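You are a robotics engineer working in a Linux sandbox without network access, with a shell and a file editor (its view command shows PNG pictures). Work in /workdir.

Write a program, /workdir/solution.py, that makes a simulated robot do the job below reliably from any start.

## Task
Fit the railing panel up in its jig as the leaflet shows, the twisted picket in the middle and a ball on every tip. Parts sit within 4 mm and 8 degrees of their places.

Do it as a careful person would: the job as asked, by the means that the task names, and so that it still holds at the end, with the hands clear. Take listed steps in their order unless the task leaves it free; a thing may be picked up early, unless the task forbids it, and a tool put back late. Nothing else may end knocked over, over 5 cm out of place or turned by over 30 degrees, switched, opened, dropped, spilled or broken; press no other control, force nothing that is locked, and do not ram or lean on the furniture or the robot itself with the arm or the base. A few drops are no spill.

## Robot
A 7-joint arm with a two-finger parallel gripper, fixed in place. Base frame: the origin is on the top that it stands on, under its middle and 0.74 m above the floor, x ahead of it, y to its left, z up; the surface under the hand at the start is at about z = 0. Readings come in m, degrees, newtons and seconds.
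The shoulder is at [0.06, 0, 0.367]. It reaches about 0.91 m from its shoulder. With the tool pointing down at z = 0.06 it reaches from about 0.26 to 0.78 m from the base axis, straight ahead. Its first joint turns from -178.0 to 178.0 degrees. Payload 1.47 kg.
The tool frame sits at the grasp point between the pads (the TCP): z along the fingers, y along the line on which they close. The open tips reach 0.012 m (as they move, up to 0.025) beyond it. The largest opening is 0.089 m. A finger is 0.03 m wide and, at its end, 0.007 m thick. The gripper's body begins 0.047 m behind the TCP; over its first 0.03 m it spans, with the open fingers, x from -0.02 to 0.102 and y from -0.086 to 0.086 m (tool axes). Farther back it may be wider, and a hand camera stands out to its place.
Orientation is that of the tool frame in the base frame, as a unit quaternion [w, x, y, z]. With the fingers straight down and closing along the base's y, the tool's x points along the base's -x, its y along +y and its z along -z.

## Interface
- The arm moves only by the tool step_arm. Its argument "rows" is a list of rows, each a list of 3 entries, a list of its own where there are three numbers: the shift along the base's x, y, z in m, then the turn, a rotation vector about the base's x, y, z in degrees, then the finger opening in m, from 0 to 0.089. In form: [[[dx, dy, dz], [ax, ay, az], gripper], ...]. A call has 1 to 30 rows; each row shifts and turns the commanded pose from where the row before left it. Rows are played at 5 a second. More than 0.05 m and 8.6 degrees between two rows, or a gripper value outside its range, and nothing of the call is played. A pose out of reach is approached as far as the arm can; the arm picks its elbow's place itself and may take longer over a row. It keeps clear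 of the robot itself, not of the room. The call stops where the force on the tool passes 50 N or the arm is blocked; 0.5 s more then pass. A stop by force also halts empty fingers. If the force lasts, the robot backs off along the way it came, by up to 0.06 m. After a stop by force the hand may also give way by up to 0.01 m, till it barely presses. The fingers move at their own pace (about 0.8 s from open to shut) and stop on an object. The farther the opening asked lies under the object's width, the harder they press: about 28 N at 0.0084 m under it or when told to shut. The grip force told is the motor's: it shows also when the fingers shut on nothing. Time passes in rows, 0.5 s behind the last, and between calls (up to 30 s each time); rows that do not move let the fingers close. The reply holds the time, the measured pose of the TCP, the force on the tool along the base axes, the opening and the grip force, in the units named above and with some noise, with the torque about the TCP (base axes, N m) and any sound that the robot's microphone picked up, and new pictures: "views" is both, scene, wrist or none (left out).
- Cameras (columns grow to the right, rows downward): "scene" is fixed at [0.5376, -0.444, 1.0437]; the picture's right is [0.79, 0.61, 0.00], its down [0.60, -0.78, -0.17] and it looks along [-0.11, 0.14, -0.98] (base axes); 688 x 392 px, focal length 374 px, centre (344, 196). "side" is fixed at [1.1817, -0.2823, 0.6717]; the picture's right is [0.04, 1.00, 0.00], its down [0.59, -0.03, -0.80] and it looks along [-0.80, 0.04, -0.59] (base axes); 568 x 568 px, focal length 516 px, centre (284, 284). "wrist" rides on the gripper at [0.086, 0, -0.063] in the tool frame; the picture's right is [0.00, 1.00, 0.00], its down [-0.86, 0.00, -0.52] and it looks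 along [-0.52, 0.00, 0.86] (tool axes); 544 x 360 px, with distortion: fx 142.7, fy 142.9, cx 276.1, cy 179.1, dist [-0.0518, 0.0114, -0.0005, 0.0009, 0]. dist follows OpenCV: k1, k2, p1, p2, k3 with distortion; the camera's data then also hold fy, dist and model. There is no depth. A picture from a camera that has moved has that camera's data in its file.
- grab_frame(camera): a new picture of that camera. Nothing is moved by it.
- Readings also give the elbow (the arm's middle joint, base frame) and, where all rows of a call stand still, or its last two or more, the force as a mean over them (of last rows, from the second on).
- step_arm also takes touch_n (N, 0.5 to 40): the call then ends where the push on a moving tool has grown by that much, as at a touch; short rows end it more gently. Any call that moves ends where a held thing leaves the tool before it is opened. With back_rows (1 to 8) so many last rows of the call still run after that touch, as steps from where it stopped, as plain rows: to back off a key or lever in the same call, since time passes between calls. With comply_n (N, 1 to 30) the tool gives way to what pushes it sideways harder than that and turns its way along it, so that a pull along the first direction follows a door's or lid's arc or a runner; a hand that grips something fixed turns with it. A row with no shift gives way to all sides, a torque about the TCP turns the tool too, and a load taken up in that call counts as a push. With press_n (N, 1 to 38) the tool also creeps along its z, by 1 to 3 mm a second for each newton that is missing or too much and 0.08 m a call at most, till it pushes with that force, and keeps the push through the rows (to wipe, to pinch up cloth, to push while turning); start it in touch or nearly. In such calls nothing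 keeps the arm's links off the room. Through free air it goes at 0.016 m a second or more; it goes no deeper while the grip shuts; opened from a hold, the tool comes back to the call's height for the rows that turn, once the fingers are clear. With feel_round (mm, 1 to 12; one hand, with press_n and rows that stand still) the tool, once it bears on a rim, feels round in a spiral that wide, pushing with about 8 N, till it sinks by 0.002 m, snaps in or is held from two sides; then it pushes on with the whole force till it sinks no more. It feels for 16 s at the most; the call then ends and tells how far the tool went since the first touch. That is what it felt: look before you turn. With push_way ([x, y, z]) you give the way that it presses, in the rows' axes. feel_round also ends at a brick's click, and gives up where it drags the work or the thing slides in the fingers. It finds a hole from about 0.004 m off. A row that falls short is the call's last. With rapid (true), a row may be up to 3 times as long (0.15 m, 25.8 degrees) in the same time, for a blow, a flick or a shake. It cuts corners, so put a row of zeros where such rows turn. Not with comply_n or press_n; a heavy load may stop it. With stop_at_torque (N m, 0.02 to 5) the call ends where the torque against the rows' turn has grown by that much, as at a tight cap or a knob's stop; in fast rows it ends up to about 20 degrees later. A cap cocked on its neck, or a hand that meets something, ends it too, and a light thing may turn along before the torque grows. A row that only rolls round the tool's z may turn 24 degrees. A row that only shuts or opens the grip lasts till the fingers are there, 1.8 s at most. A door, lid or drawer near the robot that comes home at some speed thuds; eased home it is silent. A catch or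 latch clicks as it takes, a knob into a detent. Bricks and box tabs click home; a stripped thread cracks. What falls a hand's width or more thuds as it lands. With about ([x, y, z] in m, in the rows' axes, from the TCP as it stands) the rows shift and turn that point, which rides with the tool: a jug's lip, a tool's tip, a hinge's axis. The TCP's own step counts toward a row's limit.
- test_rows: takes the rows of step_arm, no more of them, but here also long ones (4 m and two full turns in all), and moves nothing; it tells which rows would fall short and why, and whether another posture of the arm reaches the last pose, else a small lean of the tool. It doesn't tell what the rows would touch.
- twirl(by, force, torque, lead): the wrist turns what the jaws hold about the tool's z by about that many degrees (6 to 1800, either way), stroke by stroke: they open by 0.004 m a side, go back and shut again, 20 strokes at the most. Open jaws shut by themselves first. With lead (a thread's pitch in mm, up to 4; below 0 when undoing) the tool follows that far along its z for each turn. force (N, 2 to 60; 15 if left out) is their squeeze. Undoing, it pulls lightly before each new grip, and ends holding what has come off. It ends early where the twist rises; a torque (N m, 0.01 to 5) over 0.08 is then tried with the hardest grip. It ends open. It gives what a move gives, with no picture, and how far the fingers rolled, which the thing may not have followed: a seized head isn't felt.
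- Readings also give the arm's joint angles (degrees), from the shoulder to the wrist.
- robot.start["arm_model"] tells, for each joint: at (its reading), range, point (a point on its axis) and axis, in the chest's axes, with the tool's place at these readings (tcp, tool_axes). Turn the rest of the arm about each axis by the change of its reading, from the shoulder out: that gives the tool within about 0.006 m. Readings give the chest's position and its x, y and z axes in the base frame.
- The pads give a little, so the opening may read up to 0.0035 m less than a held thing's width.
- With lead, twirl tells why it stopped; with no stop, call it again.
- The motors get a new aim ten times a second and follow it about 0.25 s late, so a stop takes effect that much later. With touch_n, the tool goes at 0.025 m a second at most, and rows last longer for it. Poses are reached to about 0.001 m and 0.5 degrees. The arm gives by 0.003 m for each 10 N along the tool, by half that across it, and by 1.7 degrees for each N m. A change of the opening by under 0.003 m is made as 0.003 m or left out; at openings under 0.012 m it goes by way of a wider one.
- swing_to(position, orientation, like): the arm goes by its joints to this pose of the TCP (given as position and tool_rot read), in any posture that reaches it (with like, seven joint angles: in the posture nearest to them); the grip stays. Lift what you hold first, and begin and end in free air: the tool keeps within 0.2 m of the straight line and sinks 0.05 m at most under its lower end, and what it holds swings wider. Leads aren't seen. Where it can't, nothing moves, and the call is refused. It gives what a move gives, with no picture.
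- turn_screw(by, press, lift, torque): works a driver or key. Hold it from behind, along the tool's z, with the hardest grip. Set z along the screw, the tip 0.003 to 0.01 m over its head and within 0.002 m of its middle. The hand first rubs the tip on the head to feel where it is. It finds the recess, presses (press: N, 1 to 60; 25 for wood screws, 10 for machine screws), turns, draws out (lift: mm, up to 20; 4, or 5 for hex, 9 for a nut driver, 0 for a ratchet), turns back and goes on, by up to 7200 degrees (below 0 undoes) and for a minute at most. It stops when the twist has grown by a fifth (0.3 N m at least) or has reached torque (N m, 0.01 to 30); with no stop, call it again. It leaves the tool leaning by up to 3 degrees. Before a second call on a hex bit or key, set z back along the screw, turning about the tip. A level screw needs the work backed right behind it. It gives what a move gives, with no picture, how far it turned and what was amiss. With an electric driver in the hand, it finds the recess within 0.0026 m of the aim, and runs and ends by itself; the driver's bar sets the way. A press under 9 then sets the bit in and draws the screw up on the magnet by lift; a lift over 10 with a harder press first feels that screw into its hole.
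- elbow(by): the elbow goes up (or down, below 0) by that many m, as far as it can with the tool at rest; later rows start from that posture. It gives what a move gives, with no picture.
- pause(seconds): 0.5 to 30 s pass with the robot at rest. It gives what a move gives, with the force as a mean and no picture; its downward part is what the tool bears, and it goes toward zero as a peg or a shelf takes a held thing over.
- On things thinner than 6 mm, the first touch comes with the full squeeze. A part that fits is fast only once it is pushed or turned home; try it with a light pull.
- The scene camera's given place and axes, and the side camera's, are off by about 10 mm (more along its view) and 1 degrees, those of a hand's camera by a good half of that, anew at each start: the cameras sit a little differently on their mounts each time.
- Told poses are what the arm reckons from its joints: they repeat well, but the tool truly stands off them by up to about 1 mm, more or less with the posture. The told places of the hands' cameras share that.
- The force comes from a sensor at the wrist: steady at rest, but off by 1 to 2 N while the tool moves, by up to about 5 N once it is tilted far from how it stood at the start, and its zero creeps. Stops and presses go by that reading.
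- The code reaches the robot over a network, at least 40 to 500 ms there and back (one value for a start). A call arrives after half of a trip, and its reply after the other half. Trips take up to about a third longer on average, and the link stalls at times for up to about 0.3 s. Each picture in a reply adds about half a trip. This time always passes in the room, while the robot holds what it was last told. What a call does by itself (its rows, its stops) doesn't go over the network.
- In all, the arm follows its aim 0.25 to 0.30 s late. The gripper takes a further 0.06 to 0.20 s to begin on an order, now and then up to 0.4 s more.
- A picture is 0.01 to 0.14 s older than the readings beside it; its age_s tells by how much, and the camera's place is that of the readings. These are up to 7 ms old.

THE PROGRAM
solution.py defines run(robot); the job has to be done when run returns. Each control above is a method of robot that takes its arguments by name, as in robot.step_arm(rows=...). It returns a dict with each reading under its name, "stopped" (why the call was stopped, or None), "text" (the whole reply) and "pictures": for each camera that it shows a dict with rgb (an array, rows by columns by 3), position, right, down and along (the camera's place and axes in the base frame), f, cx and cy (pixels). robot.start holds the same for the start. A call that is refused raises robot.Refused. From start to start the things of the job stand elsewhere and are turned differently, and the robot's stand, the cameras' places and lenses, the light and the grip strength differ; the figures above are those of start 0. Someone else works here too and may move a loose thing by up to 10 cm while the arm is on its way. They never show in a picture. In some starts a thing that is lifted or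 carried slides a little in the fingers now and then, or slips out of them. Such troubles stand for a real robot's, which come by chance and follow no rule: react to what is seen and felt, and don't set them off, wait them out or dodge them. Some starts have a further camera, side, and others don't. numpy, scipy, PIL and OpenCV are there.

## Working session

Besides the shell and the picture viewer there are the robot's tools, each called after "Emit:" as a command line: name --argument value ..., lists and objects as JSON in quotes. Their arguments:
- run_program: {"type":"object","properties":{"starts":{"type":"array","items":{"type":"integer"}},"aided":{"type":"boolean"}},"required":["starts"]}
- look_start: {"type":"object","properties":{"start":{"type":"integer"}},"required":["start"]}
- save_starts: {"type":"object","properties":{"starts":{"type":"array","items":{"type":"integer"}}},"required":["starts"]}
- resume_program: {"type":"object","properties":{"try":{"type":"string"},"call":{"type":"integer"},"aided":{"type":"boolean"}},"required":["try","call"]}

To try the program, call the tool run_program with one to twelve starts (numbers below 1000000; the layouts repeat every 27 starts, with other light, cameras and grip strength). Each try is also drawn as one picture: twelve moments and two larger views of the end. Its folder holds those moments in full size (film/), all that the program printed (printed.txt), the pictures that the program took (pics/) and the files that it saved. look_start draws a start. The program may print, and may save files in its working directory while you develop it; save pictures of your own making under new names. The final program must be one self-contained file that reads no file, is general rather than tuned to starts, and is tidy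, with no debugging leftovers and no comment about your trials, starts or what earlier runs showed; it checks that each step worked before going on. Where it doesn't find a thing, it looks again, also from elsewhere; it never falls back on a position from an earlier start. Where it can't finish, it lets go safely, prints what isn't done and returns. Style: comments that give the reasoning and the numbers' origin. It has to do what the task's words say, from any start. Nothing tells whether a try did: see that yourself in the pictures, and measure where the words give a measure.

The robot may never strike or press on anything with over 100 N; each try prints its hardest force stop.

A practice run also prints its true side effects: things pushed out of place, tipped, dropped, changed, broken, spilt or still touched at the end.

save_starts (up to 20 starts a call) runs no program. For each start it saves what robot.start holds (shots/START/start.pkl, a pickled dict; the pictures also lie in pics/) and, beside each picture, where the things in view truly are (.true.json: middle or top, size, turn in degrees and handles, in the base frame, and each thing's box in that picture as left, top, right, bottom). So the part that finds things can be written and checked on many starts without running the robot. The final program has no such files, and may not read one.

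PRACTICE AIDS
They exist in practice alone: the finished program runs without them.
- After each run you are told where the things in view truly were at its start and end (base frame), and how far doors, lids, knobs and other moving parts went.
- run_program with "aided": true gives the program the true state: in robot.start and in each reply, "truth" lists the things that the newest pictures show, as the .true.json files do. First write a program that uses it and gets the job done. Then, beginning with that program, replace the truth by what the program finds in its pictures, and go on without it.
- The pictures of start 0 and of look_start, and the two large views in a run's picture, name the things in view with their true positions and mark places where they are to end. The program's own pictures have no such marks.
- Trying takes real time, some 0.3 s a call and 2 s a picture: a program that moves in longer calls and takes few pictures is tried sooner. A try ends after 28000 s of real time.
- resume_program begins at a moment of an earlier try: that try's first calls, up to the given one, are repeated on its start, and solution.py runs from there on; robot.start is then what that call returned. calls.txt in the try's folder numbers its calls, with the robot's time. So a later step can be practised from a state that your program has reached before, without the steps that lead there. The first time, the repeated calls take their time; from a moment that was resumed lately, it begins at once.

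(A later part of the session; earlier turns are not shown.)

Emit:
resume_program --try "049_start226" --call 150 --aided true

```text
start 226: the program ran to its end; ended at 5276 s after 1962 calls; force stops 0; side effects: none; picture: runs/051_start226/film.png
truly, at the start (base frame, m): punched tube rail middle [0.427, -0.347, 0.01], turned -4.0 degrees; punched flat rail middle [0.472, -0.422, 0.016], turned -4.0 degrees; end post middle [0.17, -0.374, 0.098], turned 0.0 degrees; end post middle [0.17, -0.324, 0.098], turned 0.0 degrees; plain picket middle [0.17, -0.274, 0.094], turned 0.0 degrees; twisted picket middle [0.17, -0.224, 0.094], turned 0.0 degrees; plain picket middle [0.17, -0.174, 0.094], turned 0.0 degrees; cast picket shoe middle [0.673, -0.384, 0.012], turned 0.0 degrees; cast picket shoe middle [0.742, -0.401, 0.012], turned -34.0 degrees; large ball finial middle [0.678, -0.294, 0.026], turned 1.0 degrees; small ball finial middle [0.655, -0.213, 0.02], turned 0.0 degrees; small ball finial middle [0.752, -0.178, 0.02], turned -19.0 degrees; small ball finial middle [0.679, -0.137, 0.02], turned 0.0 degrees; large ball finial middle [0.761, -0.315, 0.026], turned -19.0 degrees; leaflet middle [0.421, -0.033, 0.133], turned 13.0 degrees
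truly, at the end (base frame, m): punched tube rail middle [0.429, -0.264, 0.018], turned 0.0 degrees; punched flat rail middle [0.472, -0.422, 0.016], turned -4.0 degrees; end post middle [0.56, -0.264, 0.098], turned -1.0 degrees; end post middle [0.299, -0.264, 0.098], turned 180.0 degrees; plain picket middle [0.495, -0.264, 0.098], turned 0.0 degrees; twisted picket middle [0.481, -0.322, 0.024], turned -90.0 degrees; plain picket middle [0.364, -0.264, 0.098], turned 0.0 degrees; cast picket shoe middle [0.673, -0.384, 0.012], turned 0.0 degrees; cast picket shoe middle [0.55, -0.366, 0.012], turned -23.0 degrees; large ball finial middle [0.678, -0.294, 0.026], turned 1.0 degrees; small ball finial middle [0.69, -0.224, 0.02], turned -13.0 degrees; small ball finial middle [0.752, -0.178, 0.02], turned -19.0 degrees; small ball finial middle [0.71, -0.124, 0.02], turned 12.0 degrees; large ball finial middle [0.449, -0.486, 0.026], turned 113.0 degrees
Stopped: the plain picket is not where it was
Not fitted: twisted picket, shoe, shoe, flat rail, large ball, large ball, small ball, small ball, small ball
```

```bash
cd /workdir; grep -v -E "track (1\.|0\.[5-9])|heard|NOT IN PLACE|LEAFLET" runs/051_start226/dbg.txt | cut -c1-175 | head -150
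```

```text
[c20 v7] ROUND 29s kept 0 of 0; missing 0; plain[ 170 -273  96] 0.87; end p[ 169 -374  99] 0.85; twist[ 169 -222  96] 0.73; plain[ 169 -173  97] 0.71; end p[ 566 -192  91] 0.8
[c20 v7] FETCH t=380 tube [ 429 -265  25](z0.82 h-0) 0.58 cost 12 [ 429 -265   42] y180 l0
[c28 v10]    width 36.0
[c32 v10]    set_down  dz 40.7 [ 369 -343   75] y180 l0
[c34 v10]    set_down  dz -0.1 [ 369 -344   34] y180 l0
[c36 v10] LAID 0s tube [ 369 -352  10] 1.00
[c36 v10] FETCH t=440 tube [ 369 -352  10] 1.00 cost 4 [ 369 -352   25] y180 l0
[c43 v13]    width 30.0
[c47 v14]    held 0.79 d [ 0.2  0.  -1.9] [0.  0.  0.2] err[0.1 0.7 1.5] tilt 0
[c49 v14]    insert (0, 0) dz 1.1 [ 429 -264   32] y180 l0
Trying again: test reseat
[c55 v15]    inplace 0.67 tube rail [ 0.6 -1.1  0.2]
[c60 v15]    PROUD -1.4 True
[c64 v15]    PROUD -1.8 True
[c83 v23] ROUND 1s kept 13 of 13; missing 0; 
[c83 v23] FETCH t=535 large[ 570 -161  36] 0.85 cost 185 [ 568 -163   38] y224 l-20
[c83 v23] FETCH t=535 small[ 654 -212  30] 1.08 cost 0 [ 654 -212   30] y162 l0
[c92 v26]    width 24.0
[c95 v26]    set_down  dz 40.7 [ 689 -224   70] y150 l-0
[c97 v26]    set_down  dz 0.3 [ 690 -224   30] y150 l-0
[c99 v26] LAID 0s small[ 689 -224  30] 1.00
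[c99 v26] FETCH t=567 large[ 570 -161  36] 0.85 cost 185 [ 568 -163   38] y224 l-20
[c99 v26] FETCH t=567 small[ 678 -136  30] 1.07 cost 0 [ 678 -136   30] y169 l0
[c106 v29]    width 23.6
[c109 v29]    set_down  dz 40.1 [ 709 -124   70] y180 l-0
[c111 v29]    set_down  dz 0.2 [ 709 -124   30] y180 l-0
[c113 v29] LAID 0s small[ 709 -124  30] 1.00
[c113 v29] FETCH t=595 large[ 570 -161  36] 0.85 cost 185 [ 568 -163   38] y224 l-20
[c113 v29] RAKE [ 561 -162   82] y240 l-20
[c143 v39] ROUND 20s kept 11 of 12; missing 1; large[ 598 -177  19](z0.17 h-29) 0.89
[c143 v39]    UNSEEN end post [0.558, -0.275, 0.038] -21.0 90
[c143 v39] FETCH t=658 large[ 598 -177  19](z0.17 h-29) 0.89 cost 1 [ 598 -177   25] y151 l0
Trying again: the fingers met something beside the large ball
[c171 v49] ROUND 19s kept 11 of 11; missing 0; end p[ 532 -198  10](z0.00 h177) 0.90; large[ 607 -136  20](z0.17 h-1) 0.95
[c171 v49] FETCH t=736 large[ 607 -136  20](z0.17 h-1) 0.95 cost 11 [ 607 -136   26] y149 l0
[c179 v52]    track 0.47  d [-0.2  0.3 -0. ] err[-1.8  1.1  0.9] tilt 79
[c180 v52]    width 35.6
[c184 v52]    set_down  dz 40.1 [ 468 -363   65] y30 l-2
[c186 v52]    set_down  dz 0.3 [ 469 -364   26] y30 l-2
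[c188 v52] LAID 14s large[ 469 -364  19](z0.17 h-150) 1.00
[c188 v52] FETCH t=803 large[ 469 -364  19](z0.17 h-150) 1.00 cost 0 [ 469 -363   27] y210 l55
[c196 v55]    width 35.6
[c201 v55]    set_down  dz 40.5 [ 453 -477   77] y240 l-25
[c203 v55]    set_down  dz 0.7 [ 454 -476   37] y240 l-25
[c205 v55] LAID 0s large[ 449 -484  35] 1.00
[c205 v55] FETCH t=839 end p[ 169 -374  99] 0.92 cost 0 [ 169 -374  165] y360 l0
[c213 v58]    width 20.0
[c218 v59]    held 0.70 d [-1.8  0.  -0.1] [ 0.4  0.4 -0. ] err[0.7 0.3 0.6] tilt 0
[c220 v59]    fit_bar  dz -0.3 [ 544 -264  184] y360 l-1
[c224 v59]    insert (0, 0) dz -0.0 [ 558 -264  165] y360 l-0
[c229 v60]    inplace 0.48 end post [-0.1 -0.  -0.1]
[c229 v60] FETCH t=892 end p[ 532 -198  10](z0.00 h177) 0.90 cost 19 [ 529 -198   36] y177 l8
[c237 v63]    width 20.0
[c241 v63]    set_down  dz 40.7 [ 327 -366   78] y210 l8
[c243 v63]    set_down  dz -1.0 [ 327 -365   36] y210 l8
[c245 v63] LAID 3s end p[ 329 -363  11](z-0.00 h-150) 1.00
[c245 v63] FETCH t=926 end p[ 329 -363  11](z-0.00 h-150) 1.00 cost 0 [ 260 -403   28] y210 l55
[c253 v66]    width 20.0
[c267 v67]    held 0.61 d [-4.7  0.   2.5] [ 0.1 -2.4 -0.1] err[-0.3 -0.2  1.1] tilt 3
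[c269 v67]    fit_bar  dz -0.1 [ 314 -282  200] y90 l-33
[c272 v67]    insert (0, 0) dz 0.4 [ 300 -283  180] y90 l-33
[c277 v68]    inplace 0.55 end post [ 0.   0.5 -0.5]
[c277 v68] FETCH t=982 plain[ 169 -173  97] 0.76 cost 62 [ 170 -173  163] y360 l42
[c287 v71]    width 12.0
[c291 v72]    held 0.96 d [-1.4  0.  -1.1] [ 0.2 -0.3  0.1] err[1.2 0.3 2.8] tilt 1
[c293 v72]    fit_bar  dz 1.9 [ 377 -264  188] y360 l42
[c296 v72]    insert (0, 0) dz 1.9 [ 363 -264  168] y360 l42
[c301 v73]    inplace 0.56 plain picket [ 0.2  1.2 -0. ]
[c301 v73] FETCH t=1030 twist[ 169 -222  96] 0.81 cost 34 [ 170 -223  170] y360 l28
[c305 v75]    track 0.48  d [-7.4 -1.1 -0. ] err[-8.5  0.5  1.9] tilt 0
[c310 v76]    width 12.0
[c315 v77]    held 0.92 d [-1.2  0.  -0.7] [ 0.2 -0.9  0. ] err[1.  0.4 3.9] tilt 0
[c316 v77] STOP step_arm stopped in row 2: the held thing left the tool; the commanded pose is now the measured one
Trying again: stopped in row 2: the held thing left the tool; the commanded pose is now the measured one
[c346 v88] ROUND 12s kept 9 of 9; missing 0; plain[537 -88 39](z0.03 h13) 0.52
[c346 v88]    UNSEEN twisted picket [0.494, -0.31, 0.028] -129.0 104
[c346 v88] FETCH t=1113 plain[ 170 -273  96] 0.92 cost 8 [ 170 -273  162] y360 l8
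[c353 v91]    width 12.0
[c358 v92]    held 0.82 d [-2.   0.  -0.3] [ 0.3 -1.   0.1] err[1.9 0.4 1.1] tilt 0
[c360 v92]    fit_bar  dz 19.8 [ 480 -264  205] y360 l9
[c364 v93]    held 0.77 d [-1.1 -0.  -0.2] [ 0.1 -0.8 -0. ] err[  2.1   0.7 -18. ] tilt 1
[c366 v93]    fit_bar  dz -0.5 [ 479 -264  205] y0 l10
[c369 v93]    insert (0, 0) dz 0.7 [ 495 -264  186] y360 l9
Trying again: the plain picket is not in its place
[c413 v107] ROUND 12s kept 9 of 9; missing 0; plain[534 -75 54](z-0.00 h13) 0.47
[c413 v107]    UNSEEN plain picket [0.523, -0.264, 0.108] 0.0 20
[c413 v107]    UNSEEN twisted picket [0.491, -0.314, 0.027] -128.0 103
[c413 v107] FETCH t=1246 plain[534 -75 54](z-0.00 h13) 0.47 cost 166 [539 -73  78] y193 l-20
[c413 v107] RAKE [580 -63  87] y283 l50
[c448 v117] ROUND 11s kept 8 of 9; missing 1; plain[536 -79 34](z-0.01 h15) 0.52
[c448 v117]    UNSEEN plain picket [0.523, -0.264, 0.108] 0.0 19
[c448 v117]    UNSEEN twisted picket [0.491, -0.314, 0.027] -128.0 103
[c448 v117] FETCH t=1328 plain[536 -79 34](z-0.01 h15) 0.52 cost inf None
[c448 v117] RAKE [581 -66  66] y285 l50
[c479 v127] ROUND 11s kept 8 of 8; missing 1; plain[533 -68 60](z0.01 h14) 0.49
[c479 v127]    UNSEEN plain picket [0.522, -0.265, 0.109] 0.0 19
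[c479 v127]    UNSEEN twisted picket [0.491, -0.314, 0.027] -128.0 103
[c479 v127] FETCH t=1404 plain[533 -68 60](z0.01 h14) 0.49 cost 79 [567 -59  84] y194 l-20
[c479 v127] RAKE [561 -44  95] y104 l-20
[c483 v128]    track 0.47  d [-0.3 -0.2 -1.2] err[ 10.6 197.3 -50.1] tilt 19
[c484 v129]    track 0.48  d [-1.1 -0.3  0.2] err[  9.5 197.  -49.9] tilt 19
[c512 v137] ROUND 11s kept 8 of 8; missing 1; plain[535 -65 35](z-0.02 h16) 0.50
[c512 v137]    UNSEEN plain picket [0.522, -0.265, 0.109] 0.0 19
[c512 v137]    UNSEEN twisted picket [0.491, -0.314, 0.027] -128.0 103
[c512 v137] FETCH t=1479 plain[535 -65 35](z-0.02 h16) 0.50 cost inf None
[c512 v137] RAKE [533 -81  66] y106 l0
[c518 v139]    track 0.49  d [ 0.4  0.  -0.1] err[ 13.6 197.8 -71.3] tilt 19
[c543 v147] ROUND 11s kept 8 of 8; missing 0; twist[536 -41 25](z0.04 h17) 0.49; plain[536 -52 42](z0.04 h17) 0.48
[c543 v147]    UNSEEN plain picket [0.522, -0.265, 0.109] 0.0 19
[c543 v147]    UNSEEN twisted picket [0.491, -0.314, 0.027] -128.0 103
[c543 v147] FETCH t=1554 twist[536 -41 25](z0.04 h17) 0.49 cost inf None
Trying again: the twisted picket is out of reach
[c573 v158] ROUND 11s kept 8 of 9; missing 1; plain[535 -55 42](z0.00 h18) 0.47
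[c573 v158]    UNSEEN plain picket [0.522, -0.265, 0.109] 0.0 19
[c573 v158]    UNSEEN twisted picket [0.491, -0.314, 0.027] -128.0 103
[c573 v158] FETCH t=1619 plain[535 -55 42](z0.00 h18) 0.47 cost inf None
[c573 v158] RAKE [579 -40  76] y288 l50
[c579 v160]    track 0.48  d [-0.   2.  -0.3] err[ 13.3 213.4 -65. ] tilt 19
[c583 v160] TEXT step_arm the forearm leant on something, up to 37 N
[c584 v160] TEXT step_arm the forearm leant on something, up to 37 N
[c604 v168] ROUND 18s kept 7 of 8; missing 2; plain[535 -48 38](z-0.00 h18) 0.43
[c604 v168]    UNSEEN plain picket [0.53, -0.286, 0.103] 2.0 30
[c604 v168]    UNSEEN twisted picket [0.491, -0.314, 0.027] -128.0 103
[c604 v168]    UNSEEN large ball finial [0.449, -0.486, 0.026] 113.0 0
[c604 v168] FETCH t=1696 plain[535 -48 38](z-0.00 h18) 0.43 cost inf None
[c604 v168] RAKE [572 -52  68] y108 l0
[c610 v170]    track 0.49  d [-0.4 -0.9 -0. ] err[  5.4 237.1 -64.7] tilt 30
[c636 v178] ROUND 19s kept 7 of 7; missing 1; plain[535 -30 32](z0.00 h20) 0.45; large[ 447 -486  35] 0.75
[c636 v178]    UNSEEN plain picket [0.53, -0.286, 0.103] 2.0 30
[c636 v178]    UNSEEN twisted picket [0.491, -0.314, 0.027] -128.0 103
[c636 v178] FETCH t=1783 plain[535 -30 32](z0.00 h20) 0.45 cost inf None
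[c636 v178] RAKE [534 -46  63] y110 l0
[c641 v179]    track 0.48  d [ 2.2 -0.5 -0.9] err[  7.4 255.7 -71.6] tilt 30
[c642 v180]    track 0.44  d [0.1 1.3 0.1] err[  7.4 256.9 -71.6] tilt 30
[c667 v188] ROUND 11s kept 8 of 8; missing 1; plain[533 -16 40](z0.01 h23) 0.51
[c667 v188]    UNSEEN plain picket [0.531, -0.286, 0.103] 2.0 30
[c667 v188]    UNSEEN twisted picket [0.491, -0.314, 0.027] -128.0 103
[c667 v188] FETCH t=1865 plain[533 -16 40](z0.01 h23) 0.51 cost inf None
[c667 v188] RAKE [576   3  73] y293 l50
[c673 v190]    track 0.48  d [-0.   1.3  0.5] err[  3.  272.1 -62.9] tilt 30
[c699 v198] ROUND 19s kept 7 of 8; missing 1; plain[ 568 -325  6](z0.00 h164) 0.69; plain[534 -6 31](z0.01 h24) 0.47
[c699 v198]    UNSEEN twisted picket [0.481, -0.322, 0.024] -90.0 102
[c699 v198]    UNSEEN large ball finial [0.449, -0.486, 0.026] 113.0 0
[c699 v198] FETCH t=1945 plain[534 -6 31](z0.01 h24) 0.47 cost inf None
[c699 v198] RAKE [570  -6  62] y114 l0
[c704 v199]    track 0.48  d [ 0.3 -1.5 -0.1] err[170.3 256.5 -67.3] tilt 0
[c705 v200]    track 0.48  d [-0.3  0.2  0.7] err[170.1 256.7 -66.6] tilt 0
[c732 v208] ROUND 18s kept 8 of 8; missing 0; plain[532  9 35](z0.00 h26) 0.48; large[ 447 -485  35] 0.76
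[c732 v208]    UNSEEN twisted picket [0.481, -0.322, 0.024] -90.0 102
[c732 v208] FETCH t=2028 plain[532  9 35](z0.00 h26) 0.48 cost inf None
```

View /workdir/runs/051_start226/film.png

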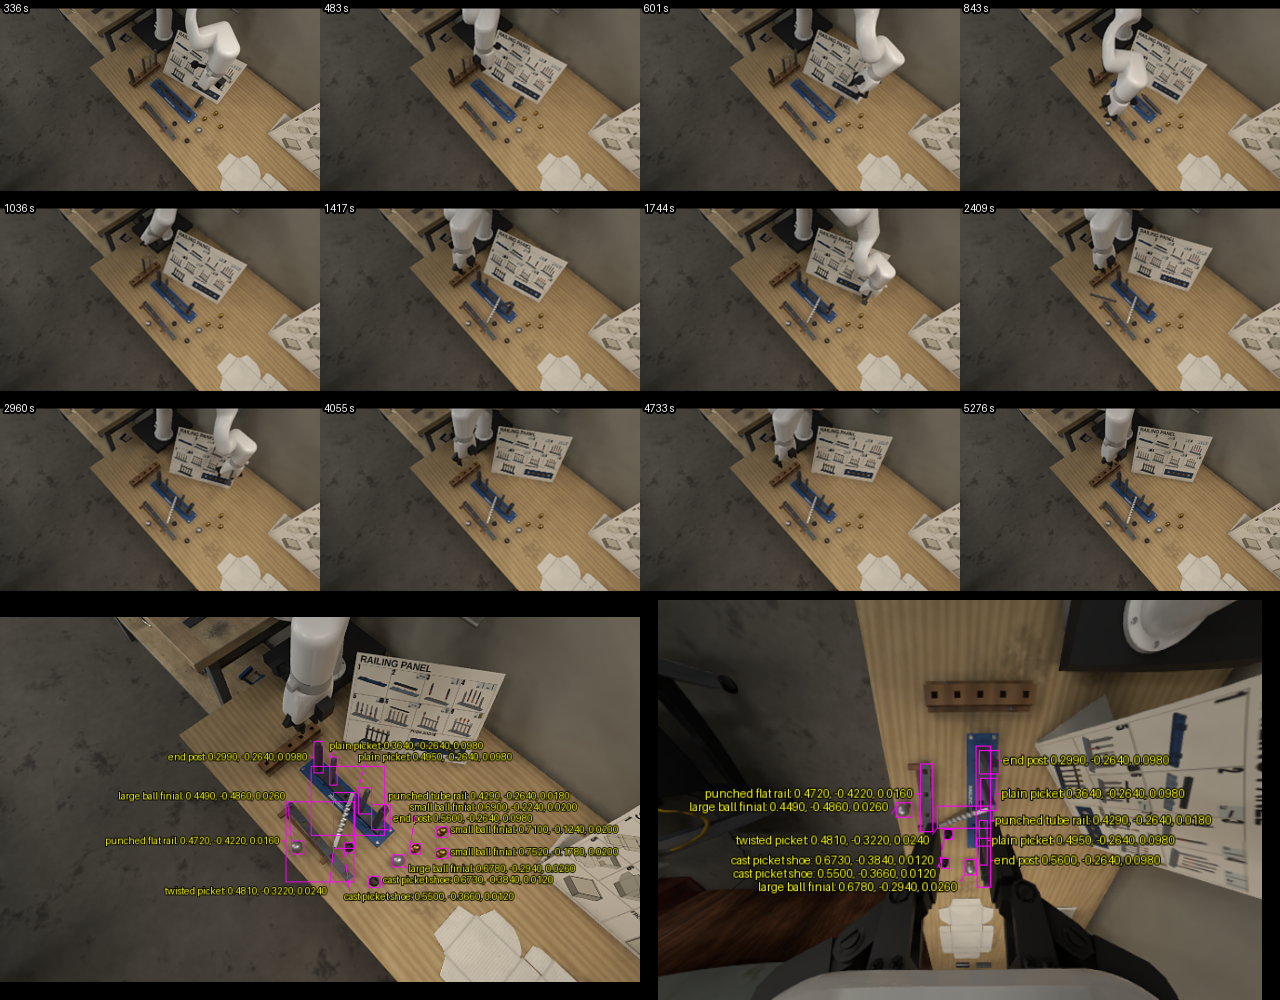

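```bash
cd /workdir; wc -l dev/src/*.py; cat dev/mk.sh; cat dev/src/10_head.py dev/src/15_parts.py
```

```text
    72 dev/src/10_head.py
   151 dev/src/15_parts.py
   164 dev/src/20_arm.py
   344 dev/src/30_vision.py
   340 dev/src/35_find.py
   270 dev/src/38_room.py
   619 dev/src/40_job.py
  1960 total
#!/bin/bash
cd /workdir; cat dev/src/*.py $@ > solution.py; python3 -m pyflakes solution.py 2>/dev/null; python3 -c "import ast;ast.parse(open('solution.py').read())"; wc -l solution.py
"""Fit up the railing panel in its jig, in the order of the leaflet."""

from collections import Counter, namedtuple
from functools import cached_property, lru_cache
from itertools import cycle, product

import cv2
import numpy as np
from scipy.ndimage import gaussian_filter1d
from scipy.spatial.transform import Rotation

MM = 0.001
EX, EY, EZ = np.eye(3)


def unit(v):
    return v / np.linalg.norm(v, axis=-1, keepdims=True)


def turn(axis, degrees):
    return Rotation.from_rotvec(np.radians(degrees) * np.asarray(axis, float)).as_matrix()


def rotvec(R):
    """The rotation vector of a matrix, in degrees."""
    return Rotation.from_matrix(R).as_rotvec(degrees=True)


def heading(v):
    return np.degrees(np.arctan2(v[1], v[0]))


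def wrap(angle, period=360.0):
    return (angle + period / 2) % period - period / 2


class Pose:
    """A rigid placement: a rotation R, then a shift p."""

    def __init__(self, p=(0, 0, 0), R=np.eye(3)):
        self.p, self.R = np.array(p, float), np.array(R, float)

    def __matmul__(self, other):
        return Pose(self.p + self.R @ other.p, self.R @ other.R)

    def __call__(self, points):
        return self.p + np.asarray(points, float) @ self.R.T

    def inv(self):
        return Pose(-self.p @ self.R, self.R.T)

    def moved(self, shift):
        return Pose(self.p + shift, self.R)

    def at(self, z):
        return Pose([self.p[0], self.p[1], z], self.R)


def hand(yaw, lean=0.0):
    """Tool axes for fingers that point down, with the camera facing the heading `yaw`.

    A positive lean swings the finger tips towards the camera's side, which raises the camera.
    """
    return turn(EZ, yaw) @ turn(EY, lean) @ np.diag([-1.0, 1.0, -1.0])


class Mishap(Exception):
    """A step did not work out; the caller looks again and decides how to go on."""


class Misjudged(Mishap):
    """A closer look has changed the plan. Nothing has been touched."""


# --------------------------------------------------------------------------------------------
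# The parts. Sizes in mm, measured in close pictures and by the grip.
# --------------------------------------------------------------------------------------------

Solid = namedtuple("Solid", "shape middle half")  # shape: box, rod (along z), ball or hole


class Kind:
    """A sort of part: its colour, its width between the jaws and the solids that make it up."""

    def __init__(self, name, colour, width, solids):
        self.name, self.colour, self.width, self.solids = name, colour, width, solids


def solid(shape, half_x, half_y, bottom, top, x=0.0):
    return Solid(shape, np.array([x, 0, (bottom + top) / 2]) * MM,
                 np.array([half_x, half_y, (top - bottom) / 2]) * MM)


def rail_kind(name, width, height):
    holes = [solid("hole", 6, 6, height / 2 - 2, height / 2, x=65 * i) for i in range(-2, 3)]
    return Kind(name, "steel", width * MM,
                [solid("box", 150, width / 2, -height / 2, height / 2)] + holes)


def bar_kind(name, width, *waist):
    # Both ends taper from 12 to 7 mm square over their last 4 mm.
    return Kind(name, "iron", width * MM,
                [solid("box", 6, 6, -86, 86), solid("box", 3.5, 3.5, -90, 90), *waist])


def ball_kind(name, colour, radius, centre):
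    return Kind(name, colour, 2 * radius * MM,
                [solid("ball", radius, radius, centre - radius, centre + radius),
                 solid("rod", 12, 12, 0, 12), solid("rod", 8.5, 8.5, 12, 20)])


# Rails lie along their x and bars along their z, both about their middles.
# Shoes and balls have their origin in the middle of the face that they stand on.
JIG = Kind("jig", "blue", 0.08, [solid("box", 180, 40, 0, 8)])
TUBE = rail_kind("tube rail", 30, 20)
FLAT = rail_kind("flat rail", 25, 8)
POST = bar_kind("end post", 20, solid("box", 10, 10, -70, 70))
PLAIN = bar_kind("plain picket", 12)
TWISTED = bar_kind("twisted picket", 16, solid("rod", 7.5, 7.5, -58, 58))
SHOE = Kind("shoe", "black", 0.029, [solid("rod", 10, 10, 0, 23),
                                     solid("rod", 14.5, 14.5, 1, 9.5), solid("rod", 11.5, 11.5, 13, 21)])
LARGE = ball_kind("large ball", "silver", 18, 34)
SMALL = ball_kind("small ball", "gold", 12, 29)
RAILS, BARS, FITTINGS = (TUBE, FLAT), (POST, PLAIN, TWISTED), (SHOE, LARGE, SMALL)


def alike(kind):
    """The two sorts of picket are sought as one."""
    return PLAIN if kind is TWISTED else kind


PITCH = 65 * MM  # from hole to hole
# Heights over the table in the finished panel.
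JIG_TOP, TUBE_TOP, FLAT_TOP, TIP = 0.008, 0.028, 0.176, 0.188


def surface(part):
    """Points that span a solid, at most about 15 mm apart."""
    if part.shape in ("box", "hole"):
        points = list(product(*(np.linspace(-1, 1, 2 + int(h / 0.008)) for h in part.half)))
    else:
        levels = np.linspace(-1, 1, 9 if part.shape == "ball" else 2)
        radii = np.sqrt(1 - levels ** 2) if part.shape == "ball" else np.ones(2)
        points = [turn(EZ, angle) @ [r, 0, z] for r, z in zip(radii, levels) for angle in range(0, 360, 30)]
    return part.middle + part.half * np.array(points)


SURFACES = {kind.name: [surface(part) for part in kind.solids] for kind in (JIG, *RAILS, *BARS, *FITTINGS)}


class Thing:
    """A part at a pose, with how well (0 to 1) the pictures bore that out."""

    def __init__(self, kind, pose, score=1.0):
        self.kind, self.pose, self.score = kind, pose, score

    @property
    def middle(self):
        return self.pose(self.kind.solids[0].middle)

    @property
    def points(self):
        return self.pose(np.vstack(SURFACES[self.kind.name]))

    @property
    def bulk(self):
        """The middle of the box round it."""
        return (self.points.min(0) + self.points.max(0)) / 2

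    @property
    def upright(self):
        """Within 15 degrees of the way it is fitted; the jaws square up that much."""
        return self.pose.R[2, 2] > 0.966

    @property
    def on_end(self):
        return abs(self.axis[2]) > 0.8

    @property
    def on_edge(self):
        return self.kind in RAILS and abs(self.pose.R[2, 1]) > 0.8

    @property
    def axis(self):
        """The direction of its length."""
        return self.pose.R[:, 0 if self.kind in RAILS else 2]

    def line(self, count):
        """Points from end to end of a rail or bar."""
        return self.middle + np.linspace(-1, 1, count)[:, None] * max(self.kind.solids[0].half) * self.axis

    def distance(self, point):
        return np.linalg.norm(self.points - point, axis=1).min()

    def meets(self, point):
        """Whether the point lies within 4 mm of the box round its first solid."""
        _, middle, half = self.kind.solids[0]
        return np.all(np.abs(self.pose.inv()(point) - middle) < half + 0.004)


def resting(kind, spot, R):
    """A part with those axes that rests on a level face, the middle of its first solid over that spot."""
    pose = Pose(spot - R @ kind.solids[0].middle, R)
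    return Thing(kind, pose.moved((spot[2] - Thing(kind, pose).points[:, 2].min()) * EZ))


def laid_along(kind, middle, axis, roll=0):
    """A rail or bar along that line, rolled from level by so many degrees, but not sunk into the table."""
    across = unit(np.cross(EZ, axis))
    R = np.column_stack([axis, across, np.cross(axis, across)]) @ turn(EX, roll) @ turn(EY, 90 * (kind in BARS))
    return Thing(kind, Pose(middle - min(Thing(kind, Pose(middle, R)).points[:, 2].min(), 0) * EZ, R))


def lying(kind, direction):
    """Axes of a shoe or ball on its side, its foot towards that heading."""
    # The large ball's sphere is 6 mm thicker than its collar, 34 mm along, which raises it by 10 degrees.
    # A shoe rests on its flange alone, or 12 degrees farther over with its head down too.
    return turn(EZ, direction) @ turn(EY, {LARGE: -80, SMALL: -90, SHOE: -96}[kind])


def rests(kind):
    """The ways a shoe or ball can rest: standing, on its side or, a shoe only, on its head."""
    return [np.eye(3), *(lying(kind, direction) for direction in range(0, 360, 45))] + [turn(EX, 180)] * (kind is SHOE)
```

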